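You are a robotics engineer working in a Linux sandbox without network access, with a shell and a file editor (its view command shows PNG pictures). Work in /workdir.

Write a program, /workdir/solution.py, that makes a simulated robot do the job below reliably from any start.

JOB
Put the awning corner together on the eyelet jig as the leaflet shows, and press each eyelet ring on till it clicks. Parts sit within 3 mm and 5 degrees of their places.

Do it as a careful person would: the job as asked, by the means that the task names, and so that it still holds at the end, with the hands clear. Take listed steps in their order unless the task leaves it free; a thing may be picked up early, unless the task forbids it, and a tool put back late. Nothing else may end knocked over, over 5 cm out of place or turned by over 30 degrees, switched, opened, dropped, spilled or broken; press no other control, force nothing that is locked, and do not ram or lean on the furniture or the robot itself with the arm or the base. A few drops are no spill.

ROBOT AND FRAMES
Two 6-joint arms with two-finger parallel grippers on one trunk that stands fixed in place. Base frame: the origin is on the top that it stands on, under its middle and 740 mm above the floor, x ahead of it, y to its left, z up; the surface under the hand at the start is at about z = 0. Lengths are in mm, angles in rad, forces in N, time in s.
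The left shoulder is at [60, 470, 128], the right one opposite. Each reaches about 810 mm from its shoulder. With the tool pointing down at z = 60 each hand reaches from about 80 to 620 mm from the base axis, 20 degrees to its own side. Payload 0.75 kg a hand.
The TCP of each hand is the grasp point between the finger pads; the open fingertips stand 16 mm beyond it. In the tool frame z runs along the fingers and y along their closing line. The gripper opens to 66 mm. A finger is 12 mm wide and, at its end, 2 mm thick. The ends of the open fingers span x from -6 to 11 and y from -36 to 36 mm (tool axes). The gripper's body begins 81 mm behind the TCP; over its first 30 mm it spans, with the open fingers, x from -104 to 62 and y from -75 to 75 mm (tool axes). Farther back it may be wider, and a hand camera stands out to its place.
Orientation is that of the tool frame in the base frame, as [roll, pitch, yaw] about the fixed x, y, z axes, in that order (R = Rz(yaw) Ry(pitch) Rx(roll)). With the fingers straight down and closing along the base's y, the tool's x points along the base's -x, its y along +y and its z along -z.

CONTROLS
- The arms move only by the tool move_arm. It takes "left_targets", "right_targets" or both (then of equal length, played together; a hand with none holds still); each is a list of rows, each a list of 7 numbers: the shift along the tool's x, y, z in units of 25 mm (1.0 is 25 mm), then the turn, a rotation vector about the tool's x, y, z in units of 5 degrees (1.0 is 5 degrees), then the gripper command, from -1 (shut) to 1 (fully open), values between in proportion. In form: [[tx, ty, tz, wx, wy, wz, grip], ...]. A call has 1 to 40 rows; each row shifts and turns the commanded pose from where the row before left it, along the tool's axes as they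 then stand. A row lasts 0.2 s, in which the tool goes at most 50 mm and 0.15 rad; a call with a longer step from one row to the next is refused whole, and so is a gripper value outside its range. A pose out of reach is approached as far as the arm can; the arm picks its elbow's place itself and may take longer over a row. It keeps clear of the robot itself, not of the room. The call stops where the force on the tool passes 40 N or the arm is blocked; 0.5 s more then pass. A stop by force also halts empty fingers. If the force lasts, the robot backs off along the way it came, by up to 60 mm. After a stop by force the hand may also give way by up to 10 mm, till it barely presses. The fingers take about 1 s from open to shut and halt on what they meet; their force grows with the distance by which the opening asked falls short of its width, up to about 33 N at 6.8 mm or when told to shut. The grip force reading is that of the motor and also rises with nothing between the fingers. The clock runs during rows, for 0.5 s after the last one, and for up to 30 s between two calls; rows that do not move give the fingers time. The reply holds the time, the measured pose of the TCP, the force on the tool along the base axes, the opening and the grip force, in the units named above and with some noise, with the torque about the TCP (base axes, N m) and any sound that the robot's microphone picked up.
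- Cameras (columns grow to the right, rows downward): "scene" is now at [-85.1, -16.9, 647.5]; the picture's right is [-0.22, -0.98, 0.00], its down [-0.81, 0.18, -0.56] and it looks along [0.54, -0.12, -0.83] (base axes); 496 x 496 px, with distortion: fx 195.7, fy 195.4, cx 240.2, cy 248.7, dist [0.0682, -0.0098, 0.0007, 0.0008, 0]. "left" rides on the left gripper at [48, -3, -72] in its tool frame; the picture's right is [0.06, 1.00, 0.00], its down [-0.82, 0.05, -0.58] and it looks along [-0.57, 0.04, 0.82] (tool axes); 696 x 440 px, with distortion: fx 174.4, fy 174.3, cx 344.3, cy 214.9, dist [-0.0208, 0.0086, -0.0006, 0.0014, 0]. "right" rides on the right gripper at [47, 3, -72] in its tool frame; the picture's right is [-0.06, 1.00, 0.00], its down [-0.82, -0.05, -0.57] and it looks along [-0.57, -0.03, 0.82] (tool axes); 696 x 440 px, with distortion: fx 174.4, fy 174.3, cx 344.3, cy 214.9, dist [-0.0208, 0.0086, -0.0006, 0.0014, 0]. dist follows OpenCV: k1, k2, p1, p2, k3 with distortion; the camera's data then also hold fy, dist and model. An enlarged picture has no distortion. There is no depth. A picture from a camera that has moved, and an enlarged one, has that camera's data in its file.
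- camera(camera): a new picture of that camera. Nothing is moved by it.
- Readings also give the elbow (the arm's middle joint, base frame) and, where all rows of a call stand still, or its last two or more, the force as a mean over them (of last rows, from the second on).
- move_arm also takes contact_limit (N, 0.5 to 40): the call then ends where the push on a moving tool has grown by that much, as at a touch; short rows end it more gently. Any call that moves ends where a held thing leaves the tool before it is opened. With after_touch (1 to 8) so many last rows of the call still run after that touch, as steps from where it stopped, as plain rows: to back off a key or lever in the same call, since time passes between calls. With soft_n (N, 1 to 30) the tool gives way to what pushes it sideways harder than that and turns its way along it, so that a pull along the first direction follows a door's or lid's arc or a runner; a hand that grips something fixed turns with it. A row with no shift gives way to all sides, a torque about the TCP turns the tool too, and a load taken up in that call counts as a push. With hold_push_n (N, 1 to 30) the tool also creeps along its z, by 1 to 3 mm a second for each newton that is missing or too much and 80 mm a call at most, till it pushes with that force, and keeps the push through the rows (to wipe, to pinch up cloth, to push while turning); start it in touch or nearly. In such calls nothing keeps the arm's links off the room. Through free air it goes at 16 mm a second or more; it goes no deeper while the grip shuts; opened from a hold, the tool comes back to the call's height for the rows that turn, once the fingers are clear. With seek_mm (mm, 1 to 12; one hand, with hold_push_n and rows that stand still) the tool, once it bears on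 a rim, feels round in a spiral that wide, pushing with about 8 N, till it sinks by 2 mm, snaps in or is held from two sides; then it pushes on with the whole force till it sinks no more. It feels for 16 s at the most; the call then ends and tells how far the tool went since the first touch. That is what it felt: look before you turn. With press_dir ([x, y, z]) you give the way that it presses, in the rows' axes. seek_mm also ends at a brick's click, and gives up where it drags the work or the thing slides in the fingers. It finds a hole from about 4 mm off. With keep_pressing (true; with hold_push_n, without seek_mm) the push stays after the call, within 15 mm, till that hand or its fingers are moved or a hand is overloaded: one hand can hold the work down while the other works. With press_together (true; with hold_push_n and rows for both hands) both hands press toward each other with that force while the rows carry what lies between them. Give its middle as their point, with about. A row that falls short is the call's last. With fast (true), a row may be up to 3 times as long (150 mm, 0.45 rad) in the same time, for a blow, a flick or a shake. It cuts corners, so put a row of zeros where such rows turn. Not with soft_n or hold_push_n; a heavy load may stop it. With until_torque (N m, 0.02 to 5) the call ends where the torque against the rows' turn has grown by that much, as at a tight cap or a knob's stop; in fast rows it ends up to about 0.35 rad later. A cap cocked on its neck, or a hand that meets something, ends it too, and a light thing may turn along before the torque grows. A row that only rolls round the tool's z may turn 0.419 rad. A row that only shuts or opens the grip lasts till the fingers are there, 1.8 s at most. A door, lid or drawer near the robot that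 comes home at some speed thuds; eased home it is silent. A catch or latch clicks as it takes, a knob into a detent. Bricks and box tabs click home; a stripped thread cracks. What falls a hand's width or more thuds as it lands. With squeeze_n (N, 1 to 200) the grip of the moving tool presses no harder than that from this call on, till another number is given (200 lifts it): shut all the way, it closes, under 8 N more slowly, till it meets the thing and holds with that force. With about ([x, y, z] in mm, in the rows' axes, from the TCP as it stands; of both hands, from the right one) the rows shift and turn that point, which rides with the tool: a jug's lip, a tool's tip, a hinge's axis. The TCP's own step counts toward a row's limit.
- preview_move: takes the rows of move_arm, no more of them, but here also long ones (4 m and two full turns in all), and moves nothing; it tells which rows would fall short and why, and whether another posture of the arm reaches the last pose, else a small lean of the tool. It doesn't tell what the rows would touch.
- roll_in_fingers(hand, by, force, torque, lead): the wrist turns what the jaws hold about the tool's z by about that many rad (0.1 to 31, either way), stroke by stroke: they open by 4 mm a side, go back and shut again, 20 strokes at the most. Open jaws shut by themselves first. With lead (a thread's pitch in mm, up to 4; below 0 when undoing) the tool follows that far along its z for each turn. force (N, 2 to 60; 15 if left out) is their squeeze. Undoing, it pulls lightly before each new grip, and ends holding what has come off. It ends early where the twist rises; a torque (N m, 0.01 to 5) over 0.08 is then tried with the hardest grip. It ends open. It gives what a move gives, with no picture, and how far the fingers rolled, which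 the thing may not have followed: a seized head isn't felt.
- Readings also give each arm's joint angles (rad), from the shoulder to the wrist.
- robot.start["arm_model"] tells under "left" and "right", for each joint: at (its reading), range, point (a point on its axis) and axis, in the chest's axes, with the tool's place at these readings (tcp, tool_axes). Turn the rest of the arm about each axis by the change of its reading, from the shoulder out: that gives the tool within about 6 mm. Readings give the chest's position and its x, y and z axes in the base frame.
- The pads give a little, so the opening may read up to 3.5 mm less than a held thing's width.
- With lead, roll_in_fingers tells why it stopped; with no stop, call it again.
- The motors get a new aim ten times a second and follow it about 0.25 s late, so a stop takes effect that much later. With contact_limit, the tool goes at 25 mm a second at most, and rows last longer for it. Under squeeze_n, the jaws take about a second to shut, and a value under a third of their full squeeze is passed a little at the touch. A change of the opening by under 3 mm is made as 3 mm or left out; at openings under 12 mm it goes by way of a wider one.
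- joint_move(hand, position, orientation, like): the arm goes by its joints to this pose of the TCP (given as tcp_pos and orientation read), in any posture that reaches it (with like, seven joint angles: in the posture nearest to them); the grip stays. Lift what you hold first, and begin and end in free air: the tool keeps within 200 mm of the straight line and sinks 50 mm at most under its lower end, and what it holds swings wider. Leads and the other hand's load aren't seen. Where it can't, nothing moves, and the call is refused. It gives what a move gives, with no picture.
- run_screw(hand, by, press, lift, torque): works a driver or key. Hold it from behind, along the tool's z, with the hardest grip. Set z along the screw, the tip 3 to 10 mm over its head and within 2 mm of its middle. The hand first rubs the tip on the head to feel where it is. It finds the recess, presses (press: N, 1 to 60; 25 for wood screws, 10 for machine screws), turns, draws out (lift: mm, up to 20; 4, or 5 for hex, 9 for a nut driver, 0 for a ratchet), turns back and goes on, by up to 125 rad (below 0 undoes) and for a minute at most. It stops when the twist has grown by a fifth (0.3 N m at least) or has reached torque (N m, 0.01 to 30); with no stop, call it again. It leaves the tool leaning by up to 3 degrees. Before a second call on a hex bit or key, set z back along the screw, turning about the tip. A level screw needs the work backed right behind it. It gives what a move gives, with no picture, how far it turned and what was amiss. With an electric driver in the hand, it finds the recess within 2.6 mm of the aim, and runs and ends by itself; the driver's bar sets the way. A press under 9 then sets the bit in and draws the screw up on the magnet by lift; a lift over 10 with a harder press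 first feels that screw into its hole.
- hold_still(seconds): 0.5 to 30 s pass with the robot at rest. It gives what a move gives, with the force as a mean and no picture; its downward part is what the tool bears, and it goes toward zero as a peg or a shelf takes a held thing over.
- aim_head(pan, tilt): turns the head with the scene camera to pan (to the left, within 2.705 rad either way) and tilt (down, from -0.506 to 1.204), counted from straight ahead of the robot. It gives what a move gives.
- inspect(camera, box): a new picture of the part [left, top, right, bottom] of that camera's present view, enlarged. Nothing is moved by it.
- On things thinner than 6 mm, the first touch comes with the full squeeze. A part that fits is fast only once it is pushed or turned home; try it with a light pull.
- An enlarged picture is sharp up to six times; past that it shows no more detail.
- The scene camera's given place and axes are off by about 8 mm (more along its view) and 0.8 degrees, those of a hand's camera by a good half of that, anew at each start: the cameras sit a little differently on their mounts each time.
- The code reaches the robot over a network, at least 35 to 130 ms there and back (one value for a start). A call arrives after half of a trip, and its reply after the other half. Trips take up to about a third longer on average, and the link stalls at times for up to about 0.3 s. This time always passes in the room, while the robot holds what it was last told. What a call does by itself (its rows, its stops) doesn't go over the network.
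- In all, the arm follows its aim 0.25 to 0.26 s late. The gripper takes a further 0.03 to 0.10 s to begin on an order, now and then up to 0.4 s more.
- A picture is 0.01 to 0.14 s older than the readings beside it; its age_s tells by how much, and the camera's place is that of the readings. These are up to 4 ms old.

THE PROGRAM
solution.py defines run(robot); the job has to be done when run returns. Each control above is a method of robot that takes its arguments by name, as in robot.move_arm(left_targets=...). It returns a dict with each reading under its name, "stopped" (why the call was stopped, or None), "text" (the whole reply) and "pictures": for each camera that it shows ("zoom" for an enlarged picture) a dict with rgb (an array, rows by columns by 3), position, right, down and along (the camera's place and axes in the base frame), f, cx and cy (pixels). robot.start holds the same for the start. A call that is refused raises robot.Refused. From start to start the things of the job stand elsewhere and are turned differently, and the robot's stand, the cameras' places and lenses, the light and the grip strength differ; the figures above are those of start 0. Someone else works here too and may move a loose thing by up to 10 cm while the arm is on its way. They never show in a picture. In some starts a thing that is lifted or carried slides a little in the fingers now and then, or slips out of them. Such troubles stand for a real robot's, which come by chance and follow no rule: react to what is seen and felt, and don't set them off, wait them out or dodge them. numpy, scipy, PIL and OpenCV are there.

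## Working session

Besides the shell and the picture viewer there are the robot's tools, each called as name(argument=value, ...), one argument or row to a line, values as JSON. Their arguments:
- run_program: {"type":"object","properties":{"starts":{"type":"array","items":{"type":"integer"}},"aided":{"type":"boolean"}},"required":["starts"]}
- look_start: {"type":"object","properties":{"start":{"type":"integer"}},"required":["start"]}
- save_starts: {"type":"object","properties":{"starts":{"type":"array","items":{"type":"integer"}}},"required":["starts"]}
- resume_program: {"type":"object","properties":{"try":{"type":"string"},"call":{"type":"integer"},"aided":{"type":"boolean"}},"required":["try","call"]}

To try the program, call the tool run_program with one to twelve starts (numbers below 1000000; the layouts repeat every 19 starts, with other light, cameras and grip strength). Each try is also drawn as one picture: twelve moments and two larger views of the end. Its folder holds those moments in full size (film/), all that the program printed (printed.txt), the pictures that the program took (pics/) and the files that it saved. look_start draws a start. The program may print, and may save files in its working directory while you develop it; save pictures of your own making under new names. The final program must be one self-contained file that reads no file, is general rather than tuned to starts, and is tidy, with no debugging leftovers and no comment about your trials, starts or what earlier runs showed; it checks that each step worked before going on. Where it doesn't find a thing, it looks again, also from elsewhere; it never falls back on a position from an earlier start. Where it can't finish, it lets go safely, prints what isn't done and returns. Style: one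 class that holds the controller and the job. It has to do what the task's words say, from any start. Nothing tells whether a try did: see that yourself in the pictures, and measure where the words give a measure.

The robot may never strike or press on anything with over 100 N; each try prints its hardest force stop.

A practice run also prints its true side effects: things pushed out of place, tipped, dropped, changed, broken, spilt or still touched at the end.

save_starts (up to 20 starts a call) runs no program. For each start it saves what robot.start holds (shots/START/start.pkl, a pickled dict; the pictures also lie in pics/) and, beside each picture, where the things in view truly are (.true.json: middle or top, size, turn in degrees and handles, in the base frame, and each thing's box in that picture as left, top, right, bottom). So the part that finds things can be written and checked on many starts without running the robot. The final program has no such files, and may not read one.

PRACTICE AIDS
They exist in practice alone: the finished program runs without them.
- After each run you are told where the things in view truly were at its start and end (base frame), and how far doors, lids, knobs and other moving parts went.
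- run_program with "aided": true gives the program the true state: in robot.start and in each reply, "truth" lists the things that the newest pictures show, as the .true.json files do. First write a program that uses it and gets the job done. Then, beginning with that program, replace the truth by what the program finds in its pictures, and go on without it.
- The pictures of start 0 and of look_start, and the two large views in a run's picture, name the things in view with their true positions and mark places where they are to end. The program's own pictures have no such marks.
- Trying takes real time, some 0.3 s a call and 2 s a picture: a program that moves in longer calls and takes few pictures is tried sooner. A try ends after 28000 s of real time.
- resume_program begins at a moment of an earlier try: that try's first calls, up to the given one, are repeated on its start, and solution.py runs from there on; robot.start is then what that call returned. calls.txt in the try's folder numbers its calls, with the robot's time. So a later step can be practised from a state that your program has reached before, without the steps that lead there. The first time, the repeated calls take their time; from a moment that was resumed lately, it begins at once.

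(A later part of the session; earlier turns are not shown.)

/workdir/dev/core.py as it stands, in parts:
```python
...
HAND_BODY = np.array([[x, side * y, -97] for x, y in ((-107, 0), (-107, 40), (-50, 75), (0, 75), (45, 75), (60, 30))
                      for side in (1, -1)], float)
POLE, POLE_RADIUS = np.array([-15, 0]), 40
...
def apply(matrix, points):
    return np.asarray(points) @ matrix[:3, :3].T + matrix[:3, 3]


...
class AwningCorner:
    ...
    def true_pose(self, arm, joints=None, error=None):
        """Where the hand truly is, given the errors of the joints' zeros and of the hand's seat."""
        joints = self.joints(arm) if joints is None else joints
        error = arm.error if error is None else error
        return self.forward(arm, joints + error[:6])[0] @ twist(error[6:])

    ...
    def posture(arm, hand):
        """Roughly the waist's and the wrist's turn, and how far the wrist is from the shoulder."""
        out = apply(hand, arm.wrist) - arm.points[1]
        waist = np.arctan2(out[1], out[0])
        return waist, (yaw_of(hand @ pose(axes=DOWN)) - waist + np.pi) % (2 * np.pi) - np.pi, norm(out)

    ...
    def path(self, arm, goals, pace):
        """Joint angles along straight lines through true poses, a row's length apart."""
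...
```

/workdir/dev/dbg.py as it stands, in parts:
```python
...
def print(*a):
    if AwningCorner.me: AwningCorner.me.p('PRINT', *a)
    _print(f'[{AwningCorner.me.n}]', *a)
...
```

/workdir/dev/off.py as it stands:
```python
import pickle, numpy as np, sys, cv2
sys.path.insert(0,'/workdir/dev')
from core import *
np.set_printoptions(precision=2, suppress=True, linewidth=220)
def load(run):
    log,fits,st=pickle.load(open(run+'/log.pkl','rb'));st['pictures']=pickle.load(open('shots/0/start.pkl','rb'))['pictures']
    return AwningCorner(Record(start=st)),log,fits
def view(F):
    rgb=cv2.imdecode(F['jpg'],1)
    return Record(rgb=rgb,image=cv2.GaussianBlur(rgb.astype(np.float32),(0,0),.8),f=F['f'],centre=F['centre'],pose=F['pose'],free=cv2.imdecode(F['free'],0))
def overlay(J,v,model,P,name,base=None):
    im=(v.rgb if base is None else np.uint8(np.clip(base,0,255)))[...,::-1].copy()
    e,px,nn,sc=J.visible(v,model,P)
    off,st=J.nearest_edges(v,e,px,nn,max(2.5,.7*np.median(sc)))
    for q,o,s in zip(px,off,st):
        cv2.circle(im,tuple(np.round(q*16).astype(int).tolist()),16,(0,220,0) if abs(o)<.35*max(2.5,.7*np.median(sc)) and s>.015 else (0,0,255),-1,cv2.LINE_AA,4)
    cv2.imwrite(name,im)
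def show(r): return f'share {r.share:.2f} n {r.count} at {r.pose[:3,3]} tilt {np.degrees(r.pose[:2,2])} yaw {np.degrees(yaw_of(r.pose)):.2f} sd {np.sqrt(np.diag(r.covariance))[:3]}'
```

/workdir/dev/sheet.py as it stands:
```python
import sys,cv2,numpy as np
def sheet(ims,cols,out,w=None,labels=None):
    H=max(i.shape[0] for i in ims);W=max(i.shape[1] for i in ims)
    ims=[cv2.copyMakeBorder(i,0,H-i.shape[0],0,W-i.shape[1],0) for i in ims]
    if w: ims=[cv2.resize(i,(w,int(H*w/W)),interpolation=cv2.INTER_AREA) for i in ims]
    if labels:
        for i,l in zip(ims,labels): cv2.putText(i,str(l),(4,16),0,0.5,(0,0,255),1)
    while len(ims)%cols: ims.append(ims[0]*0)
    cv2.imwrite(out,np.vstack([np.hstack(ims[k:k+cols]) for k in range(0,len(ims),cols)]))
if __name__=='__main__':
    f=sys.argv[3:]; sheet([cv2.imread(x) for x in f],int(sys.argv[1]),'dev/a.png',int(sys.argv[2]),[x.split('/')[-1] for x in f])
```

run_program(
  starts=[44,49,50,51,52,53,54,55,56,39,41,43],
)

```text
start 44: the program ran to its end; ended at 338 s after 216 calls; force stops 0; side effects: none; picture: runs/020_start44/film.png
truly, at the start (base frame, mm): canvas corner patch middle [364.0, 257.0, 16.0], turned -75.0 degrees; leather wear strip middle [421.0, -434.0, 16.0], turned -107.0 degrees; eyelet barrel middle [404.0, 12.0, 9.0], turned -20.0 degrees; eyelet barrel middle [314.0, 46.0, 9.0], turned 85.0 degrees; eyelet barrel middle [80.0, 188.0, 9.0], turned 3.0 degrees; eyelet ring middle [201.0, -386.0, 4.0], turned 21.0 degrees; eyelet ring middle [415.0, -169.0, 4.0], turned 162.0 degrees; eyelet ring middle [303.0, -264.0, 4.0], turned 151.0 degrees; leaflet middle [561.0, -100.0, 133.0], turned -90.0 degrees; batten rest middle [366.0, 256.0, 7.0], turned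 -75.0 degrees; batten rest middle [422.0, -436.0, 7.0], turned -107.0 degrees
truly, at the end (base frame, mm): canvas corner patch middle [269.0, -100.0, 34.0], turned -90.0 degrees; leather wear strip middle [269.0, -100.0, 37.0], turned -90.0 degrees; eyelet barrel middle [323.0, -45.0, 39.0], turned -79.0 degrees; eyelet barrel middle [213.0, -155.0, 39.0], turned 76.0 degrees; eyelet barrel middle [213.0, -45.0, 39.0], turned 17.0 degrees; eyelet ring middle [213.0, -155.0, 43.0], turned 57.0 degrees; eyelet ring middle [323.0, -45.0, 43.0], turned -139.0 degrees; eyelet ring middle [213.0, -45.0, 43.0], turned 180.0 degrees; batten rest middle [422.0, -436.0, 7.0], turned -106.0 degrees; batten rest middle [366.0, 256.0, 7.0], turned -75.0 degrees
[216] The awning corner is together.
[216] cpu 15

start 49: the program ran to its end; ended at 342 s after 205 calls; force stops 0; side effects: none; picture: runs/020_start49/film.png
truly, at the start (base frame, mm): canvas corner patch middle [369.0, 268.0, 16.0], turned -76.0 degrees; leather wear strip middle [387.0, -376.0, 16.0], turned -75.0 degrees; eyelet barrel middle [130.0, 41.0, 9.0], turned -48.0 degrees; eyelet barrel middle [428.0, 94.0, 9.0], turned 42.0 degrees; eyelet barrel middle [339.0, 125.0, 9.0], turned 6.0 degrees; eyelet ring middle [273.0, -221.0, 4.0], turned -114.0 degrees; eyelet ring middle [171.0, -65.0, 4.0], turned -159.0 degrees; eyelet ring middle [478.0, -214.0, 4.0], turned -103.0 degrees; batten rest middle [371.0, 267.0, 7.0], turned -76.0 degrees; leaflet middle [590.0, 75.0, 133.0], turned -88.0 degrees; batten rest middle [389.0, -377.0, 7.0], turned -75.0 degrees
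truly, at the end (base frame, mm): canvas corner patch middle [317.0, -49.0, 34.0], turned -90.0 degrees; leather wear strip middle [317.0, -50.0, 37.0], turned -90.0 degrees; eyelet barrel middle [263.0, -105.0, 39.0], turned -11.0 degrees; eyelet barrel middle [372.0, 5.0, 39.0], turned -14.0 degrees; eyelet barrel middle [262.0, 5.0, 39.0], turned -11.0 degrees; eyelet ring middle [263.0, -105.0, 43.0], turned -102.0 degrees; eyelet ring middle [262.0, 5.0, 43.0], turned -157.0 degrees; eyelet ring middle [372.0, 5.0, 43.0], turned -149.0 degrees; batten rest middle [388.0, -378.0, 7.0], turned -75.0 degrees; batten rest middle [371.0, 267.0, 7.0], turned -76.0 degrees
[205] The awning corner is together.
[205] cpu 15

start 50: the program ran to its end; ended at 341 s after 202 calls; force stops 0; side effects: none; picture: runs/020_start50/film.png
truly, at the start (base frame, mm): canvas corner patch middle [349.0, 213.0, 16.0], turned -92.0 degrees; leather wear strip middle [269.0, -456.0, 16.0], turned -87.0 degrees; eyelet barrel middle [389.0, 58.0, 9.0], turned -51.0 degrees; eyelet barrel middle [204.0, 153.0, 9.0], turned 140.0 degrees; eyelet barrel middle [410.0, -26.0, 9.0], turned -178.0 degrees; eyelet ring middle [138.0, -263.0, 4.0], turned 105.0 degrees; eyelet ring middle [401.0, -113.0, 4.0], turned -41.0 degrees; eyelet ring middle [298.0, -268.0, 4.0], turned 93.0 degrees; batten rest middle [350.0, 211.0, 7.0], turned -92.0 degrees; leaflet middle [548.0, -152.0, 133.0], turned -91.0 degrees; batten rest middle [271.0, -458.0, 7.0], turned -87.0 degrees
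truly, at the end (base frame, mm): canvas corner patch middle [266.0, -99.0, 34.0], turned -90.0 degrees; leather wear strip middle [266.0, -99.0, 37.0], turned -90.0 degrees; eyelet barrel middle [322.0, -45.0, 39.0], turned -113.0 degrees; eyelet barrel middle [211.0, -45.0, 39.0], turned 129.0 degrees; eyelet barrel middle [211.0, -155.0, 39.0], turned -131.0 degrees; eyelet ring middle [211.0, -45.0, 43.0], turned 107.0 degrees; eyelet ring middle [322.0, -45.0, 43.0], turned -161.0 degrees; eyelet ring middle [211.0, -155.0, 43.0], turned 115.0 degrees; batten rest middle [270.0, -458.0, 7.0], turned -87.0 degrees; batten rest middle [350.0, 212.0, 7.0], turned -92.0 degrees
[202] The awning corner is together.
[202] cpu 15

start 51: the program ran to its end; ended at 352 s after 220 calls; force stops 0; side effects: none; picture: runs/020_start51/film.png
truly, at the start (base frame, mm): canvas corner patch middle [385.0, 295.0, 16.0], turned -112.0 degrees; leather wear strip middle [292.0, -406.0, 16.0], turned -115.0 degrees; eyelet barrel middle [471.0, 9.0, 9.0], turned 90.0 degrees; eyelet barrel middle [326.0, 105.0, 9.0], turned -6.0 degrees; eyelet barrel middle [145.0, 12.0, 9.0], turned -9.0 degrees; eyelet ring middle [279.0, -248.0, 4.0], turned -85.0 degrees; eyelet ring middle [449.0, -201.0, 4.0], turned 122.0 degrees; eyelet ring middle [448.0, 127.0, 4.0], turned 80.0 degrees; batten rest middle [385.0, 293.0, 7.0], turned -112.0 degrees; leaflet middle [611.0, -50.0, 133.0], turned -90.0 degrees; batten rest middle [293.0, -408.0, 7.0], turned -115.0 degrees
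truly, at the end (base frame, mm): canvas corner patch middle [317.0, -50.0, 34.0], turned -90.0 degrees; leather wear strip middle [317.0, -50.0, 37.0], turned -90.0 degrees; eyelet barrel middle [372.0, 5.0, 39.0], turned 45.0 degrees; eyelet barrel middle [262.0, 6.0, 39.0], turned -24.0 degrees; eyelet barrel middle [262.0, -105.0, 39.0], turned -55.0 degrees; eyelet ring middle [262.0, -105.0, 43.0], turned -71.0 degrees; eyelet ring middle [372.0, 5.0, 43.0], turned -179.0 degrees; eyelet ring middle [262.0, 6.0, 43.0], turned 175.0 degrees; batten rest middle [293.0, -409.0, 7.0], turned -115.0 degrees; batten rest middle [385.0, 294.0, 7.0], turned -112.0 degrees
[220] The awning corner is together.
[220] cpu 15

start 52: the program ran to its end; ended at 131 s after 93 calls; force stops 0; side effects: cp barrel2 is still touched; picture: runs/020_start52/film.png
truly, at the start (base frame, mm): canvas corner patch middle [274.0, 315.0, 16.0], turned -109.0 degrees; leather wear strip middle [259.0, -354.0, 16.0], turned -54.0 degrees; eyelet barrel middle [138.0, 141.0, 9.0], turned -175.0 degrees; eyelet barrel middle [259.0, 129.0, 9.0], turned -164.0 degrees; eyelet barrel middle [3.0, 152.0, 9.0], turned 6.0 degrees; eyelet ring middle [366.0, -46.0, 4.0], turned -16.0 degrees; eyelet ring middle [337.0, 121.0, 4.0], turned 69.0 degrees; eyelet ring middle [311.0, -187.0, 4.0], turned 36.0 degrees; batten rest middle [275.0, 313.0, 7.0], turned -109.0 degrees; batten rest middle [261.0, -354.0, 7.0], turned -54.0 degrees
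truly, at the end (base frame, mm): canvas corner patch middle [274.0, 315.0, 16.0], turned -109.0 degrees; leather wear strip middle [259.0, -354.0, 16.0], turned -54.0 degrees; eyelet barrel middle [162.0, 56.0, 39.0], turned -175.0 degrees; eyelet barrel middle [272.0, 56.0, 39.0], turned -155.0 degrees; eyelet barrel middle [52.0, 83.0, 72.0], turned 37.0 degrees; eyelet ring middle [366.0, -46.0, 4.0], turned -16.0 degrees; eyelet ring middle [337.0, 121.0, 4.0], turned 69.0 degrees; eyelet ring middle [311.0, -187.0, 4.0], turned 36.0 degrees; batten rest middle [261.0, -354.0, 7.0], turned -54.0 degrees; batten rest middle [275.0, 313.0, 7.0], turned -109.0 degrees
[76] Setback: the left arm was stopped.
[76] set down barrel [  5. 148.  -0.]
[77] Setback: the left arm was stopped.
[77] set down barrel [  5. 148.  -0.]
[78] Setback: the left arm was stopped.
[78] set down barrel [  5. 148.  -0.]
[79] Setback: the left arm was stopped.
[79] set down barrel [  5. 148.  -0.]
[80] Setback: the left arm was stopped.
[80] set down barrel [  5. 148.  -0.]
[81] Setback: the left arm was stopped.
[81] set down barrel [  5. 148.  -0.]
[82] Setback: the left arm was stopped.
[82] set down barrel [  5. 148.  -0.]
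[83] Setback: the left arm was stopped.
[83] set down barrel [  5. 148.  -0.]
[84] Setback: the left arm was stopped.
[84] set down barrel [  5. 148.  -0.]
[85] Setback: the left arm was stopped.
[85] set down barrel [  5. 148.  -0.]
[86] Setback: the left arm was stopped.
[86] set down barrel [  5. 148.  -0.]
[87] Setback: the left arm was stopped.
[87] set down barrel [  5. 148.  -0.]
[88] Setback: the left arm was stopped.
[88] set down barrel [  5. 148.  -0.]
[89] Setback: the left arm was stopped.
[89] set down barrel [  5. 148.  -0.]
[90] Setback: the left arm was stopped.
[90] set down barrel [  5. 148.  -0.]
[91] Setback: the left arm was stopped.
[91] set down barrel [  5. 148.  -0.]
[92] Setback: the left arm was stopped.
[92] set down barrel [  5. 148.  -0.]
[93] The left hand could not clear away: the left arm was stopped.
[93] Not fitted: 1 barrel, 1 canvas, 1 leather, 3 ring.
[93] cpu 9

start 53: the program ran to its end; ended at 344 s after 222 calls; force stops 0; side effects: none; picture: runs/020_start53/film.png
truly, at the start (base frame, mm): canvas corner patch middle [381.0, 203.0, 16.0], turned -78.0 degrees; leather wear strip middle [435.0, -411.0, 16.0], turned -93.0 degrees; eyelet barrel middle [240.0, 123.0, 9.0], turned 100.0 degrees; eyelet barrel middle [155.0, -57.0, 9.0], turned -81.0 degrees; eyelet barrel middle [336.0, 47.0, 9.0], turned -101.0 degrees; eyelet ring middle [456.0, -277.0, 4.0], turned 78.0 degrees; eyelet ring middle [192.0, -285.0, 4.0], turned 25.0 degrees; eyelet ring middle [469.0, -170.0, 4.0], turned 15.0 degrees; batten rest middle [382.0, 202.0, 7.0], turned -78.0 degrees; leaflet middle [611.0, -100.0, 133.0], turned -90.0 degrees; batten rest middle [436.0, -413.0, 7.0], turned -93.0 degrees
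truly, at the end (base frame, mm): canvas corner patch middle [317.0, -100.0, 34.0], turned -90.0 degrees; leather wear strip middle [317.0, -100.0, 37.0], turned -90.0 degrees; eyelet barrel middle [262.0, -45.0, 39.0], turned 83.0 degrees; eyelet barrel middle [262.0, -155.0, 39.0], turned -105.0 degrees; eyelet barrel middle [372.0, -45.0, 39.0], turned -108.0 degrees; eyelet ring middle [262.0, -45.0, 43.0], turned 140.0 degrees; eyelet ring middle [262.0, -155.0, 43.0], turned 28.0 degrees; eyelet ring middle [372.0, -45.0, 43.0], turned 69.0 degrees; batten rest middle [436.0, -413.0, 7.0], turned -93.0 degrees; batten rest middle [382.0, 202.0, 7.0], turned -78.0 degrees
[222] The awning corner is together.
[222] cpu 15

start 54: the program ran to its end; ended at 337 s after 213 calls; force stops 0; side effects: none; picture: runs/020_start54/film.png
truly, at the start (base frame, mm): canvas corner patch middle [236.0, 259.0, 16.0], turned -108.0 degrees; leather wear strip middle [312.0, -445.0, 16.0], turned -84.0 degrees; eyelet barrel middle [413.0, -235.0, 9.0], turned 168.0 degrees; eyelet barrel middle [382.0, 93.0, 9.0], turned 151.0 degrees; eyelet barrel middle [244.0, 79.0, 9.0], turned -34.0 degrees; eyelet ring middle [416.0, -116.0, 4.0], turned -40.0 degrees; eyelet ring middle [24.0, -169.0, 4.0], turned -71.0 degrees; eyelet ring middle [340.0, -261.0, 4.0], turned -177.0 degrees; leaflet middle [561.0, -100.0, 133.0], turned -90.0 degrees; batten rest middle [314.0, -446.0, 7.0], turned -84.0 degrees; batten rest middle [237.0, 257.0, 7.0], turned -108.0 degrees
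truly, at the end (base frame, mm): canvas corner patch middle [267.0, -100.0, 34.0], turned -89.0 degrees; leather wear strip middle [266.0, -99.0, 37.0], turned -90.0 degrees; eyelet barrel middle [212.0, -155.0, 39.0], turned -129.0 degrees; eyelet barrel middle [321.0, -45.0, 39.0], turned 171.0 degrees; eyelet barrel middle [212.0, -45.0, 39.0], turned -43.0 degrees; eyelet ring middle [321.0, -45.0, 43.0], turned 20.0 degrees; eyelet ring middle [212.0, -45.0, 43.0], turned -62.0 degrees; eyelet ring middle [212.0, -155.0, 43.0], turned -151.0 degrees; batten rest middle [313.0, -447.0, 7.0], turned -84.0 degrees; batten rest middle [237.0, 257.0, 7.0], turned -108.0 degrees
[213] The awning corner is together.
[213] cpu 15

start 55: the program ran to its end; ended at 399 s after 250 calls; force stops 0; side effects: none; picture: runs/020_start55/film.png
truly, at the start (base frame, mm): canvas corner patch middle [404.0, 238.0, 16.0], turned -88.0 degrees; leather wear strip middle [295.0, -460.0, 16.0], turned -77.0 degrees; eyelet barrel middle [82.0, -64.0, 9.0], turned -103.0 degrees; eyelet barrel middle [209.0, 122.0, 9.0], turned -117.0 degrees; eyelet barrel middle [312.0, 63.0, 9.0], turned 70.0 degrees; eyelet ring middle [148.0, -299.0, 4.0], turned 45.0 degrees; eyelet ring middle [370.0, -270.0, 4.0], turned 114.0 degrees; eyelet ring middle [405.0, -181.0, 4.0], turned 177.0 degrees; batten rest middle [405.0, 236.0, 7.0], turned -88.0 degrees; leaflet middle [566.0, -118.0, 133.0], turned -91.0 degrees; batten rest middle [297.0, -461.0, 7.0], turned -77.0 degrees
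truly, at the end (base frame, mm): canvas corner patch middle [267.0, -99.0, 34.0], turned -91.0 degrees; leather wear strip middle [267.0, -99.0, 37.0], turned -91.0 degrees; eyelet barrel middle [212.0, -155.0, 38.0], turned -13.0 degrees; eyelet barrel middle [212.0, -44.0, 38.0], turned -123.0 degrees; eyelet barrel middle [322.0, -45.0, 38.0], turned 67.0 degrees; eyelet ring middle [212.0, -155.0, 43.0], turned 47.0 degrees; eyelet ring middle [212.0, -44.0, 43.0], turned 116.0 degrees; eyelet ring middle [322.0, -45.0, 43.0], turned 65.0 degrees; batten rest middle [297.0, -462.0, 7.0], turned -77.0 degrees; batten rest middle [406.0, 238.0, 7.0], turned -87.0 degrees
[102] Setback: the left arm was stopped.
[123] Setback: the fingers do not get down beside the canvas.
[250] The awning corner is together.
[250] cpu 22

start 56: the program ran to its end; ended at 357 s after 214 calls; force stops 0; side effects: none; picture: runs/020_start56/film.png
truly, at the start (base frame, mm): canvas corner patch middle [201.0, 216.0, 16.0], turned -65.0 degrees; leather wear strip middle [339.0, -457.0, 16.0], turned -96.0 degrees; eyelet barrel middle [382.0, 105.0, 9.0], turned 130.0 degrees; eyelet barrel middle [77.0, -73.0, 9.0], turned -79.0 degrees; eyelet barrel middle [389.0, -80.0, 9.0], turned -123.0 degrees; eyelet ring middle [89.0, -232.0, 4.0], turned 17.0 degrees; eyelet ring middle [394.0, -209.0, 4.0], turned -122.0 degrees; eyelet ring middle [257.0, -243.0, 4.0], turned 105.0 degrees; leaflet middle [560.0, -21.0, 133.0], turned -88.0 degrees; batten rest middle [203.0, 215.0, 7.0], turned -65.0 degrees; batten rest middle [341.0, -459.0, 7.0], turned -96.0 degrees
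truly, at the end (base frame, mm): canvas corner patch middle [267.0, -101.0, 34.0], turned -90.0 degrees; leather wear strip middle [266.0, -101.0, 37.0], turned -90.0 degrees; eyelet barrel middle [322.0, -45.0, 39.0], turned 144.0 degrees; eyelet barrel middle [212.0, -45.0, 39.0], turned -116.0 degrees; eyelet barrel middle [212.0, -155.0, 39.0], turned 108.0 degrees; eyelet ring middle [212.0, -45.0, 43.0], turned -5.0 degrees; eyelet ring middle [322.0, -45.0, 43.0], turned 135.0 degrees; eyelet ring middle [212.0, -155.0, 43.0], turned 119.0 degrees; batten rest middle [340.0, -459.0, 7.0], turned -96.0 degrees; batten rest middle [203.0, 215.0, 7.0], turned -66.0 degrees
[214] The awning corner is together.
[214] cpu 15

start 39: the program ran to its end; ended at 374 s after 231 calls; force stops 0; side effects: none; picture: runs/020_start39/film.png
truly, at the start (base frame, mm): canvas corner patch middle [254.0, 259.0, 16.0], turned -92.0 degrees; leather wear strip middle [490.0, -355.0, 16.0], turned -99.0 degrees; eyelet barrel middle [460.0, -60.0, 9.0], turned 17.0 degrees; eyelet barrel middle [327.0, 96.0, 9.0], turned -59.0 degrees; eyelet barrel middle [436.0, 27.0, 9.0], turned -164.0 degrees; eyelet ring middle [114.0, -33.0, 4.0], turned 27.0 degrees; eyelet ring middle [327.0, -363.0, 4.0], turned -45.0 degrees; eyelet ring middle [388.0, -212.0, 4.0], turned -173.0 degrees; leaflet middle [607.0, 24.0, 133.0], turned -91.0 degrees; batten rest middle [256.0, 257.0, 7.0], turned -92.0 degrees; batten rest middle [491.0, -357.0, 7.0], turned -99.0 degrees
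truly, at the end (base frame, mm): canvas corner patch middle [317.0, -49.0, 34.0], turned -90.0 degrees; leather wear strip middle [317.0, -51.0, 37.0], turned -90.0 degrees; eyelet barrel middle [262.0, -105.0, 39.0], turned 76.0 degrees; eyelet barrel middle [262.0, 6.0, 39.0], turned -73.0 degrees; eyelet barrel middle [372.0, 5.0, 39.0], turned 141.0 degrees; eyelet ring middle [262.0, 6.0, 43.0], turned -56.0 degrees; eyelet ring middle [262.0, -105.0, 43.0], turned -8.0 degrees; eyelet ring middle [372.0, 5.0, 43.0], turned -155.0 degrees; batten rest middle [256.0, 257.0, 7.0], turned -92.0 degrees; batten rest middle [491.0, -357.0, 7.0], turned -99.0 degrees
[198] Setback: the left arm was stopped.
[231] The awning corner is together.
[231] cpu 16

start 41: the program ran to its end; ended at 354 s after 220 calls; force stops 0; side effects: none; picture: runs/020_start41/film.png
truly, at the start (base frame, mm): canvas corner patch middle [372.0, 265.0, 16.0], turned -90.0 degrees; leather wear strip middle [412.0, -350.0, 16.0], turned -82.0 degrees; eyelet barrel middle [207.0, 223.0, 9.0], turned 93.0 degrees; eyelet barrel middle [177.0, 2.0, 9.0], turned -39.0 degrees; eyelet barrel middle [222.0, 95.0, 9.0], turned 86.0 degrees; eyelet ring middle [160.0, -165.0, 4.0], turned -50.0 degrees; eyelet ring middle [150.0, -258.0, 4.0], turned 118.0 degrees; eyelet ring middle [273.0, -239.0, 4.0], turned -57.0 degrees; leaflet middle [577.0, -22.0, 133.0], turned -92.0 degrees; batten rest middle [373.0, 263.0, 7.0], turned -90.0 degrees; batten rest middle [413.0, -351.0, 7.0], turned -82.0 degrees
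truly, at the end (base frame, mm): canvas corner patch middle [317.0, -50.0, 34.0], turned -90.0 degrees; leather wear strip middle [317.0, -50.0, 37.0], turned -90.0 degrees; eyelet barrel middle [262.0, 5.0, 39.0], turned 77.0 degrees; eyelet barrel middle [262.0, -105.0, 39.0], turned -17.0 degrees; eyelet barrel middle [372.0, 5.0, 39.0], turned 90.0 degrees; eyelet ring middle [262.0, 5.0, 43.0], turned -54.0 degrees; eyelet ring middle [262.0, -105.0, 43.0], turned 112.0 degrees; eyelet ring middle [372.0, 5.0, 43.0], turned -48.0 degrees; batten rest middle [413.0, -352.0, 7.0], turned -82.0 degrees; batten rest middle [373.0, 264.0, 7.0], turned -90.0 degrees
[220] The awning corner is together.
[220] cpu 15

start 43: the program ran to its end; ended at 332 s after 206 calls; force stops 0; side effects: none; picture: runs/020_start43/film.png
truly, at the start (base frame, mm): canvas corner patch middle [312.0, 209.0, 16.0], turned -78.0 degrees; leather wear strip middle [335.0, -445.0, 16.0], turned -79.0 degrees; eyelet barrel middle [154.0, 56.0, 9.0], turned 40.0 degrees; eyelet barrel middle [133.0, -83.0, 9.0], turned -105.0 degrees; eyelet barrel middle [406.0, -14.0, 9.0], turned -104.0 degrees; eyelet ring middle [266.0, -269.0, 4.0], turned -170.0 degrees; eyelet ring middle [103.0, -266.0, 4.0], turned -156.0 degrees; eyelet ring middle [353.0, -264.0, 4.0], turned 140.0 degrees; leaflet middle [568.0, -120.0, 133.0], turned -89.0 degrees; batten rest middle [314.0, 207.0, 7.0], turned -78.0 degrees; batten rest middle [336.0, -446.0, 7.0], turned -79.0 degrees
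truly, at the end (base frame, mm): canvas corner patch middle [266.0, -101.0, 34.0], turned -90.0 degrees; leather wear strip middle [266.0, -100.0, 37.0], turned -90.0 degrees; eyelet barrel middle [212.0, -45.0, 39.0], turned 28.0 degrees; eyelet barrel middle [212.0, -155.0, 39.0], turned -70.0 degrees; eyelet barrel middle [322.0, -45.0, 39.0], turned -51.0 degrees; eyelet ring middle [212.0, -155.0, 43.0], turned -149.0 degrees; eyelet ring middle [212.0, -45.0, 43.0], turned -154.0 degrees; eyelet ring middle [322.0, -45.0, 43.0], turned 151.0 degrees; batten rest middle [336.0, -447.0, 7.0], turned -79.0 degrees; batten rest middle [313.0, 208.0, 7.0], turned -78.0 degrees
[49] Setback: the barrel is not where it was.
[206] The awning corner is together.
[206] cpu 16
```

```bash
cd /workdir; python3 dev/st.py 020 | cut -c1-250; awk -F'[][ ]' '$2>=62 && $2<=78' runs/020_start52/trace.txt | cut -c1-300; echo; awk -F'[][ ]' '$2>=88 && $2<=150' runs/020_start55/trace.txt | cut -c1-260; echo;  awk -F'[][ ]' '$2>=190 && $2<=212' runs/020_start39/trace.txt | cut -c1-260
```

```text
020_start39  Bl0(-3) Bl2(1) Br2(1) Cl0(-3){105 3mm 2d} Lr0{124 7mm 3d}(-1) Rr0(-1)! Rr1(-0)! Rl0[T][SB198] Rl0(-1)!
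020_start41  Bl0 Bl0(-1) Br0(2) Bl1 Bl1(-4) Cl0(-3){115 3mm 2d} Lr1(3) Rr0(0)! Rr0(1)! Rr1(-0)!
020_start43  Br0(-1) Br0[SB49] Br0(-1) Br2(-0) Cl0(-2){109 3mm 1d} Lr0(3) Rr0(-0)! Rr0(-1)! Rr0{194 3mm 2d}(-1)!
020_start44  Bl0{37 0mm 4d}(-3) Bl2(2) Br1(1) Cl0(-2) Lr2(2) Rr0(0)! Rr0(0)! Rr2(1)!
020_start49  Bl0(-1) Br0(-1) Bl2(-0) Cl0(-2) Lr0(3) Rr0(-1)! Rr0(0)! Rr1(-1)!
020_start50  Bl0(-3) Bl2(-1) Br2(0) Cl0(-3) Lr0(3) Rr0(0)! Rr0(1)! Rr0(-0)!
020_start51  Bl0(-1) Br0(-1) Bl2(-0) Cl0(-1) Lr0(2) Rr0(-0)! Rr2(-1)! Rl0(-1)!
020_start52  Bl0(-2) Bl0(-3) Bl0[T][SB76]SET[T][SB77]SET[T][SB78]SET[T][SB79]SET[T][SB80]SET[T][SB81]SET[T][SB82]SET[T][SB83]SET[T][SB84]SET[T][SB85]SET[T][SB86]SET[T][SB87]SET[T][SB88]SET[T][SB89]SET[T][SB90]SET[T][SB91]SET[T][SB92]SET[T]
020_start53  Br0{37 2mm 4d}(-1) Br1(-1) Bl0(-3) Cl1(-3) Lr1(2) Rr0(-1)! Rr2(0)! Rr2(-1)!
020_start54  Bl0(-2) Bl1(-5) Br2(2) Cl0(-2) Lr0(3) Rr0(-0)! Rr0(-1)! Rr2(-1)!
020_start55  Bl0(-2) Br1(-2) Br0(-1) Cl0[T][SB102] Cl1 Cl1[SB123] Cl0 Cl1(-5) Lr0(3) Rr0(-0)! Rr0(-1)! Rr0(-1)!
020_start56  Bl1(-2) Br0(0) Bl0(-2) Cl1(-4) Lr0(2){137 3mm 3d} Rr0(0)! Rr0(0)! Rr0(1)!
calibrate_camera 24 median 0.99 min n 63 low [(0.94, 63, '020_start51', '1'), (0.94, 68, '020_start49', '5'), (0.94, 68, '020_start52', '1')]
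sight_held:barrel 35 median 0.85 min n 27 low [(0.6, 27, '020_start50', '21'), (0.72, 34, '020_start49', '21'), (0.75, 45, '020_start52', '16')]
sight_held:canvas 22 median 0.73 min n 59 low [(0.57, 59, '020_start53', '28'), (0.58, 75, '020_start49', '28'), (0.61, 90, '020_start44', '28')]
sight_held:leather 22 median 0.84 min n 89 low [(0.72, 109, '020_start39', '33'), (0.73, 107, '020_start56', '33'), (0.74, 107, '020_start43', '36')]
sight_held:ring 33 median 0.94 min n 57 low [(0.76, 57, '020_start53', '50'), (0.81, 62, '020_start54', '50'), (0.83, 62, '020_start53', '44')]
sight_jig 98 median 0.95 min n 163 low [(0.69, 163, '020_start49', '30'), (0.71, 179, '020_start55', '40'), (0.77, 187, '020_start51', '30')]
sight_part:barrel 111 median 1.0 min n 0 low [(0.0, 0, '020_start43', '15'), (0.7, 62, '020_start53', '23'), (0.75, 75, '020_start52', '13')]
sight_part:canvas 39 median 0.79 min n 83 low [(0.57, 83, '020_start53', '29'), (0.61, 99, '020_start50', '29'), (0.61, 100, '020_start49', '29')]
sight_part:leather 33 median 0.84 min n 97 low [(0.65, 97, '020_start53', '35'), (0.7, 101, '020_start44', '35'), (0.7, 111, '020_start49', '32')]
sight_part:ring 134 median 0.95 min n 28 low [(0.28, 28, '020_start54', '46'), (0.31, 31, '020_start55', '56'), (0.33, 33, '020_start50', '46')]
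sight_post 68 median 0.92 min n 27 low [(0.52, 30, '020_start56', '12'), (0.53, 31, '020_start54', '17'), (0.58, 34, '020_start55', '17')]
[62 t97.0]      press left at [165.05  51.58  33.82] tilt [-2.16  1.75] F [-0.4, -1.9, -0.1] gap 25.0 18.9
[62 t97.0]   above seat -1.3
[66 t100.6]  fit18 sight_part:barrel share 0.79 n 79 at [164.44  52.15  32.69] tilt [-0.27 -0.87] yaw 0.3 d [-0.43  2.07  2.56]
[66 t100.6] CHECKPOINT 66
[66 t100.6] APPROACH barrel left [  8.82 147.18   0.  ] yaw 177 lean [0. 0.] posture [ -1.74  -1.45 340.51] crowd 2.0
[68 t106.6]  fit19 sight_part:barrel share 1.00 n 100 at [  5.08 147.33  -0.37] tilt [0.04 0.35] yaw -0.0 d [-3.74  0.14 -0.37]
[70 t108.2]  fit20 sight_part:barrel share 1.00 n 100 at [  4.67 147.78  -0.49] tilt [0.17 0.41] yaw -0.0 d [-0.41  0.45 -0.12]
[71 t109.3]   settle 0 from [ 0.68 -0.45  0.35] to [ 0.68 -0.45  0.35] [-0.09  0.13  0.15] bias [-1.  1. -3.  2.  1. -1.]
[75 t115.2]   took left at [  5.04 149.13  23.07] tilt [-0.4   0.21] F [-0.3, -0.4, -2.9] gap 24.8 18.4 tips in part [ 0.61 -0.03  4.26]
[76 t117.2]    TEXT move_arm ["left hand out of reach, approached as far as the arm can: row 7 (row 7: the arm would meet the robot's body; short by 5.0 mm and 0.035 rad)"] send
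[76 t117.2] PRINT Setback: the left arm was stopped.
[76 t117.2] PRINT set down barrel [  5. 148.  -0.]
[77 t118.0]    TEXT move_arm ["left hand out of reach, approached as far as the arm can: row 1 (row 1: the arm would meet the robot's body; short by 25.0 mm and 0.035 rad)"] send
[77 t118.0] PRINT Setback: the left arm was stopped.
[77 t118.0] PRINT set down barrel [  5. 148.  -0.]
[78 t118.8]    TEXT move_arm ["left hand out of reach, approached as far as the arm can: row 1 (row 1: the arm would meet the robot's body; short by 27.0 mm and 0.052 rad)"] send
[78 t118.8] PRINT Setback: the left arm was stopped.
[78 t118.8] PRINT set down barrel [  5. 148.  -0.]

[89 t139.9]  fit23 sight_part:barrel share 0.92 n 92 at [ 211.74 -158.27   30.42] tilt [-0.18 -0.39] yaw 96.63 d [-0.57 -0.76  0.4 ]
[89 t139.9] CHECKPOINT 89
[92 t147.7]  fit24 sight_jig share 0.81 n 229 at [213.66 -47.36   0.45] tilt [0.17 0.05] yaw -0.84 d [-0.37  0.37 -0.75]
[92 t147.7]   learn res [-0.25  0.09  0.33] [-0.03  0.14 -0.15] dq [ 0.   0.4 -0.8  1.6 -1.6 -1.7] jig [214.85 -47.8 ]
[92 t147.7] APPROACH canvas left [353.76 293.79  14.  ] yaw 0 lean [0. 0.] posture [ -0.48   0.48 393.09] crowd 0.0
[94 t151.5]  fit25 sight_part:canvas share 0.81 n 133 at [353.91 286.25  12.47] tilt [ 0.69 -0.04] yaw 1.59 d [ 0.16 -7.53 -1.53]
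[96 t153.7]  fit26 sight_part:canvas share 0.77 n 110 at [354.02 286.35  12.53] tilt [0.17 0.11] yaw 1.51 d [0.11 0.09 0.06]
[97 t155.0]   settle 0 from [0.64 0.57 1.64] to [0.64 0.57 1.64] [ 0.01 -0.17  0.  ] bias [-2. -1. -1.  1.  4. -2.]
[101 t160.2]   took left at [394.24 289.06  27.12] tilt [-0.28  0.03] F [-0.9, -0.7, -2.2] gap 55.4 17.6 tips in part [41.11 -0.04 -5.24]
[102 t162.4]    TEXT move_arm ['stopped in row 8 (left hand): the held thing left the tool; the commanded pose is now the measured one'] send
[102 t162.4] PRINT Setback: the left arm was stopped.
[110 t170.4] SURVEY [214.85 -47.8 ] [472, -348, 94] [('canvas', [279.0, 290.0, 14.0]), ('leather', [227.0, -426.0, 14.0]), ('ring', [372.0, -278.0, 0.0]), ('ring', [142.0, -302.0, 0.0]), ('ring', [404.0, -188.0, 0.0])]
[110 t170.4] CHECKPOINT 110
[112 t175.8]  fit27 sight_jig share 0.86 n 249 at [214.76 -47.81   0.4 ] tilt [0.11 0.27] yaw -1.13 d [-0.09 -0.    0.4 ]
[112 t175.8]   learn res [0.02 0.   0.37] [-0.16  0.04 -0.29] dq [-0.   0.3 -0.6  1.5 -1.7 -1.8] jig [215.42 -47.22]
[112 t175.8] APPROACH canvas left [278.62 289.83  14.  ] yaw -86 lean [ 1. -8.] posture [ -0.72  -0.78 308.12] crowd 0.0
[114 t179.6]  fit28 sight_part:canvas share 0.97 n 159 at [294.34 290.86   4.97] tilt [-10.31  -1.58] yaw 1.13 d [15.72  1.03 -9.03]
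[114 t179.6] CHECKPOINT 114
[116 t184.9]  fit29 sight_jig share 0.81 n 236 at [215.37 -47.25   0.23] tilt [0.05 0.2 ] yaw -1.23 d [-0.05 -0.04  0.23]
[116 t184.9]   learn res [-0.01 -0.02  0.21] [-0.15  0.03 -0.26] dq [-0.1  0.3 -0.4  1.5 -1.8 -1.8] jig [215.67 -46.9 ]
[116 t184.9] APPROACH canvas left [294.34 290.86   4.97] yaw -90 lean [10. -6.] posture [ -0.79  -0.78 291.8 ] crowd 0.0
[118 t188.7]  fit30 sight_part:canvas share 0.99 n 164 at [294.33 291.07   3.84] tilt [-10.79  -0.51] yaw 1.09 d [-0.    0.21 -1.14]
[120 t190.8]  fit31 sight_part:canvas share 0.92 n 135 at [294.23 290.74   4.61] tilt [-10.6   -0.45] yaw 1.04 d [-0.1  -0.32  0.77]
[121 t192.2]   settle 0 from [ 0.67 -1.2   2.04] to [ 0.67 -1.2   2.04] [-0.16 -0.13  0.02] bias [ 0.  1. -3.  2.  2. -1.]
[123 t195.1] PRINT Setback: the fingers do not get down beside the canvas.
[126 t199.7] SURVEY [215.67 -46.9 ] [472, -348, 94] [('canvas', [279.0, 290.0, 14.0]), ('leather', [227.0, -426.0, 14.0]), ('ring', [372.0, -278.0, 0.0]), ('ring', [144.0, -302.0, 0.0]), ('ring', [406.0, -188.0, 0.0])]
[126 t199.7] CHECKPOINT 126
[128 t204.9]  fit32 sight_jig share 0.81 n 225 at [215.52 -46.92   0.11] tilt [0.18 0.01] yaw -1.05 d [-0.15 -0.02 -1.09]
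[128 t204.9]   learn res [-0.14 -0.03  0.1 ] [-0.01  0.14 -0.06] dq [-0.   0.3 -0.4  1.5 -1.8 -1.8] jig [215.67 -46.86]
[128 t204.9] APPROACH canvas left [278.62 289.84  14.  ] yaw 4 lean [0. 0.] posture [ -0.59   0.66 331.15] crowd 0.0
[130 t208.5]  fit33 sight_part:canvas share 0.97 n 160 at [294.   291.63   3.1 ] tilt [-10.82  -0.14] yaw 1.02 d [ 15.38   1.79 -10.9 ]
[130 t208.5] CHECKPOINT 130
[132 t212.8]  fit34 sight_jig share 0.82 n 234 at [215.46 -47.12   0.09] tilt [0.14 0.02] yaw -1.03 d [-0.21 -0.26 -1.11]
[132 t212.8]   learn res [-0.18 -0.21  0.08] [-0.02  0.12 -0.04] dq [-0.   0.2 -0.4  1.5 -1.8 -1.8] jig [215.63 -46.7 ]
[132 t212.8] APPROACH canvas left [294.   291.63   3.1 ] yaw 1 lean [11.  0.] posture [ -0.64   0.66 310.28] crowd 0.0
[134 t216.5]  fit35 sight_part:canvas share 0.98 n 134 at [294.02 292.01   3.72] tilt [-10.5   -0.34] yaw 0.97 d [0.01 0.38 0.62]
[136 t218.6]  fit36 sight_part:canvas share 0.92 n 127 at [293.6  291.78   3.85] tilt [-10.38  -0.25] yaw 0.93 d [-0.42 -0.23  0.12]
[137 t220.0]   settle 0 from [-0.7   0.28 -0.25] to [-0.7   0.28 -0.25] [ 0.01 -0.13 -0.  ] bias [ 3. -1. -1.  0.  2.  3.]
[141 t225.5]   took left at [335.53 292.23  26.73] tilt [10.45  0.51] F [-0.7, 0.0, -2.8] gap 55.4 17.7 tips in part [41.16  0.26 -5.41]
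[143 t230.1]  fit37 sight_held:canvas share 0.68 n 81 at [211.24 -46.73  64.92] tilt [-0.12  0.74] yaw -1.22 d [-0.84  0.45  0.02]
[143 t230.1]   held [42.   -0.15 -5.49] change [-0.85  0.43  0.02] [-0.78 -0.07  0.07]
[144 t231.7]   settle 0 from [-0.04 -0.24  1.3 ] to [-0.04 -0.24  1.3 ] [0.06 0.03 0.07] bias [ 1.  1. -4.  1.  4.  2.]
[145 t236.8] LOWER canvas short -4.95 side [-0.3  1.7] left at [257.18 -46.04  30.05] tilt [-0.23  1.28] F [2.0, -5.6, 1.9] gap 55.4 17.5
[146 t236.8]  fit38 sight_held:canvas share 0.82 n 101 at [215.05 -45.7   37.09] tilt [ 0.68 -1.99] yaw -0.49 d [-0.29 -0.78  1.24]
[146 t236.8]   held [42.33  0.08 -6.51] change [-0.29 -0.77  1.24] [1.56 0.31 0.48]
[146 t236.8]   above seat 4.5

[190 t307.8]  fit48 sight_part:ring share 0.95 n 95 at [113.87 -33.46  -2.91] tilt [ 0.39 -0.63] yaw 0.0 d [-1.76  2.8  -2.91]
[192 t309.4]  fit49 sight_part:ring share 0.94 n 94 at [114.08 -33.39  -2.46] tilt [-0.14 -0.22] yaw 0.0 d [0.2  0.07 0.45]
[193 t310.9]   settle 0 from [ 0.95 -0.18 -0.46] to [ 0.95 -0.18 -0.46] [ 0.01 -0.01  0.04] bias [ 3.  3. -8.  1.  6.  4.]
[197 t316.8]   took left at [113.15 -31.78  19.59] tilt [0.06 0.03] F [-0.5, -1.1, -2.0] gap 42.4 32.8 tips in part [-0.83  0.16  0.76]
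[198 t318.7]    TEXT move_arm ['stopped in row 5 (left hand): the held thing left the tool; the commanded pose is now the measured one'] send
[198 t318.7] PRINT Setback: the left arm was stopped.
[206 t328.3] SURVEY [262.01   2.27] [504, -194, 232] [('ring', [116.0, -36.0, 0.0]), ('ring', [5.0, -323.0, 0.0])]
[206 t328.3] CHECKPOINT 206
[206 t328.3] APPROACH ring left [115.63 -36.26   0.  ] yaw -11 lean [0. 0.] posture [ -1.46   1.26 518.04] crowd 1.0
[208 t333.6]  fit50 sight_part:ring share 0.95 n 95 at [114.13 -32.35  -2.86] tilt [ 0.46 -0.67] yaw 0.0 d [-1.49  3.91 -2.86]
[210 t335.4]  fit51 sight_part:ring share 0.91 n 91 at [114.47 -32.2   -2.61] tilt [-0.15 -0.14] yaw 0.0 d [0.34 0.15 0.25]
[211 t336.5]   settle 0 from [ 0.24 -0.2   1.42] to [ 0.24 -0.2   1.42] [-0.2  -0.14 -0.19] bias [-0.  2. -6. -0.  4. -1.]
```

```bash
cd /workdir; for r in runs/020*; do awk '/APPROACH leather/{f=1} /APPROACH ring/{f=0} f' $r/trace.txt | grep -E "took|held \[|above seat|LOWER" | sed -E 's/.*tips in part/T/; s/.*held (\[[^]]*\]).*/H\1/; s/.*above seat/A/; s/.*LOWER.* at (\[[^]]*\]).*F (\[[^]]*\]).*/L\1\2/' | tr '\n' ' ' | tr -s ' '; echo; done; grep -B1 -A3 "APPROACH barrel" runs/020_start41/trace.txt | cut -c1-180 | head -30; python3 - <<'EOF'
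import sys;sys.path.insert(0,'dev')
from off import *
J,log,fits=load('runs/020_start52')
J.reading=log[75][3];arm=J.arms[0];H=J.true_pose(arm);print(H, J.posture(arm,H))
b=apply(H,HAND_BODY);print(b, norm(b[:,:2]-POLE,axis=1)-POLE_RADIUS)
EOF
ls runs/020_start39/pics | grep -E "^20[56]"
```

```text
T [39.92 -0.1 -6.28] H[39.73 0.22 -1.35] L[300.41 0.71 37.33][0.4, 0.9, 0.7] H[39.48 -0.02 -1.98] A 4.4 
T [40.94 -0.35 -5.35] H[40.98 0.09 -6.54] L[309.89 5.93 36.18][-1.9, -3.5, 4.9] H[41.05 -0.05 -7.04] A 8.5 
T [40.05 0.03 -7.05] H[39.91 0.3 -7.57] L[251.31 -48.44 35.87][-0.9, -0.5, 4.7] H[39.97 0.34 -8.09] A 8.7 
T [40.78 -0.08 -5.86] H[41.7 0.28 -4.82] L[255.71 -49.5 36.88][0.9, 0.5, 2.2] H[41.74 0.18 -5.36] A 7.4 
T [40.37 0.1 -7.42] H[40.62 0.24 -7.47] L[300.6 1.84 35.45][-1.8, -1.0, 8.4] H[40.73 0.09 -8.17] A 8.7 
T [40.7 -0.06 -6.48] H[40.56 0.41 -6.85] L[260.97 -46.49 35.8 ][-0.8, -0.9, 6.2] H[40.68 0.2 -7.06] A 8.6 
T [41.16 0.01 -6.36] H[40.82 0.15 -6.13] L[297.8 3.33 35.59][-0.1, -3.1, 3.3] H[40.89 0.07 -6.88] A 7.5 

T [40.57 0.24 -5.29] H[40.91 0.3 -4.99] L[302.59 -44.04 35.95][-0.4, -1.5, 4.7] H[40.82 0.2 -5.43] A 7.0 
T [40.62 0.09 -5.95] H[41.09 0.43 -7.09] L[254.58 -46.14 36.08][-0.3, -0.7, 6.0] H[41.09 0.32 -7.59] A 8.8 
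T [40.57 0.03 -5.77] H[40.81 0.22 -6.43] L[256.21 -48.79 36.08][-1.5, -3.1, 6.3] H[40.84 0.18 -7.15] A 8.3 
T [41.73 -0.19 -5.46] H[41.6 0.14 -6.22] L[249.33 -45.33 35.69][-1.6, -2.1, 3.4] H[41.15 0.06 -4.88] A 8.2 
[26 t42.3] CHECKPOINT 26
[26 t42.3] APPROACH barrel left [230.61  94.74   0.  ] yaw -65 lean [0. 0.] posture [ -1.14   0.01 425.53] crowd 0.0
[28 t47.2]  fit9 sight_part:barrel share 1.00 n 93 at [272.58 112.43   0.4 ] tilt [0.03 0.02] yaw -0.0 d [41.97 17.69  0.4 ]
[28 t47.2] CHECKPOINT 28
[28 t47.2] APPROACH barrel left [216.49 219.73   0.  ] yaw -58 lean [0. 0.] posture [ -1.01   0.01 312.4 ] crowd 0.0
[30 t49.9]  fit10 sight_part:barrel share 1.00 n 100 at [211.97 223.76  -0.28] tilt [-0.16  0.07] yaw 0.0 d [-4.52  4.03 -0.28]
[32 t51.5]  fit11 sight_part:barrel share 1.00 n 100 at [211.98 223.37   0.1 ] tilt [-0.11  0.13] yaw 0.0 d [ 0.01 -0.4   0.38]
[33 t52.9]   settle 0 from [-0.14 -0.08 -0.61] to [-0.14 -0.08 -0.61] [-0.06 -0.08 -0.14] bias [-0. -3.  1.  0.  1. -2.]
--
[48 t78.2] CHECKPOINT 48
[48 t78.2] APPROACH barrel right [186.25   4.02   0.  ] yaw 39 lean [0. 0.] posture [  1.31  -0.63 501.69] crowd 0.0
[51 t86.2]  fit15 sight_part:barrel share 1.00 n 100 at [183.92   4.26  -0.25] tilt [-0.03 -0.12] yaw -0.0 d [-2.33  0.25 -0.25]
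[53 t87.9]  fit16 sight_part:barrel share 1.00 n 100 at [183.75   4.01  -0.14] tilt [-0.13 -0.19] yaw -0.0 d [-0.17 -0.25  0.11]
[54 t89.3]   settle 0 from [-1.19 -0.05 -0.15] to [-1.19 -0.05 -0.15] [0.01 0.03 0.19] bias [-3. -0. -1.  2.  1. -4.]
--
[69 t113.6] CHECKPOINT 69
[69 t113.6] APPROACH barrel left [272.58 112.43   0.4 ] yaw -59 lean [ 5. -9.] posture [ -1.04   0.01 392.6 ] crowd 0.0
[72 t120.5]  fit20 sight_part:barrel share 1.00 n 90 at [316.45 129.68   0.55] tilt [-0.18 -0.  ] yaw -0.0 d [43.87 17.25  0.15]
[72 t120.5] CHECKPOINT 72
[72 t120.5] APPROACH barrel left [316.45 129.68   0.55] yaw -53 lean [ 6. -8.] posture [ -0.93   0.01 402.49] crowd 0.0
[74 t122.6]  fit21 sight_part:barrel share 1.00 n 100 at [315.91 130.68  -0.21] tilt [-0.26  0.01] yaw 0.0 d [-0.54  1.   -0.76]
[76 t124.3]  fit22 sight_part:barrel share 0.98 n 87 at [315.99 130.86   0.11] tilt [-0.29 -0.02] yaw -0.0 d [0.08 0.17 0.32]
[77 t125.7]   settle 0 from [ 0.02  0.09 -0.21] to [ 0.02  0.09 -0.21] [ 0.02 -0.08  0.09] bias [ 2. -2.  2.  1. -3.  3.]
[[ 0.93  0.35  0.12 61.56]
 [ 0.36 -0.93 -0.02 80.  ]
 [ 0.1   0.06 -0.99 63.6 ]
 [ 0.    0.    0.    1.  ]] (np.float64(-1.639244845888232), np.float64(-1.1373478077016292), np.float64(414.80155446524043))
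[[-49.15  44.4  149.23]
 [-49.15  44.4  149.23]
 [-35.14   7.02 151.8 ]
 [-63.16  81.78 146.66]
 [ 30.09  -5.44 159.74]
 [-22.43 134.73 150.11]
 [ 76.57  12.32 164.73]
 [ 24.04 152.49 155.1 ]
 [118.39  28.3  169.22]
 [ 65.86 168.47 159.59]
 [116.58  75.68 167.83]
 [ 95.56 131.75 163.98]] [ 16.01  16.01 -18.67  54.91   5.42  94.94  52.39 117.41  96.36 146.87 111.79 131.99]
```

```bash
cd /workdir; ls runs/020_start39/pics | grep png | tr '\n' ' ' | cut -c1-900; python3 dev/sheet.py 3 600 $(ls runs/020_start39/pics/*zoom.png | sed -n '54,56p') runs/020_start55/fit0{28,31,36}.jpg
```

```text
000_left.png 000_right.png 000_scene.png 007_scene.png 008_zoom.png 009_zoom.png 012_zoom.png 013_zoom.png 015_zoom.png 018_zoom.png 022_zoom.png 023_zoom.png 025_zoom.png 028_zoom.png 030_zoom.png 031_zoom.png 034_zoom.png 036_zoom.png 045_zoom.png 056_zoom.png 059_zoom.png 061_zoom.png 070_zoom.png 081_zoom.png 085_zoom.png 087_zoom.png 095_zoom.png 106_zoom.png 110_zoom.png 113_zoom.png 115_zoom.png 123_zoom.png 128_zoom.png 133_zoom.png 137_zoom.png 139_zoom.png 142_zoom.png 150_zoom.png 155_zoom.png 160_zoom.png 162_zoom.png 164_zoom.png 172_zoom.png 188_zoom.png 190_zoom.png 192_zoom.png 200_zoom.png 219_zoom.png 223_zoom.png 225_zoom.png 239_zoom.png 240_zoom.png 242_zoom.png 244_zoom.png 253_zoom.png 266_zoom.png 
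```

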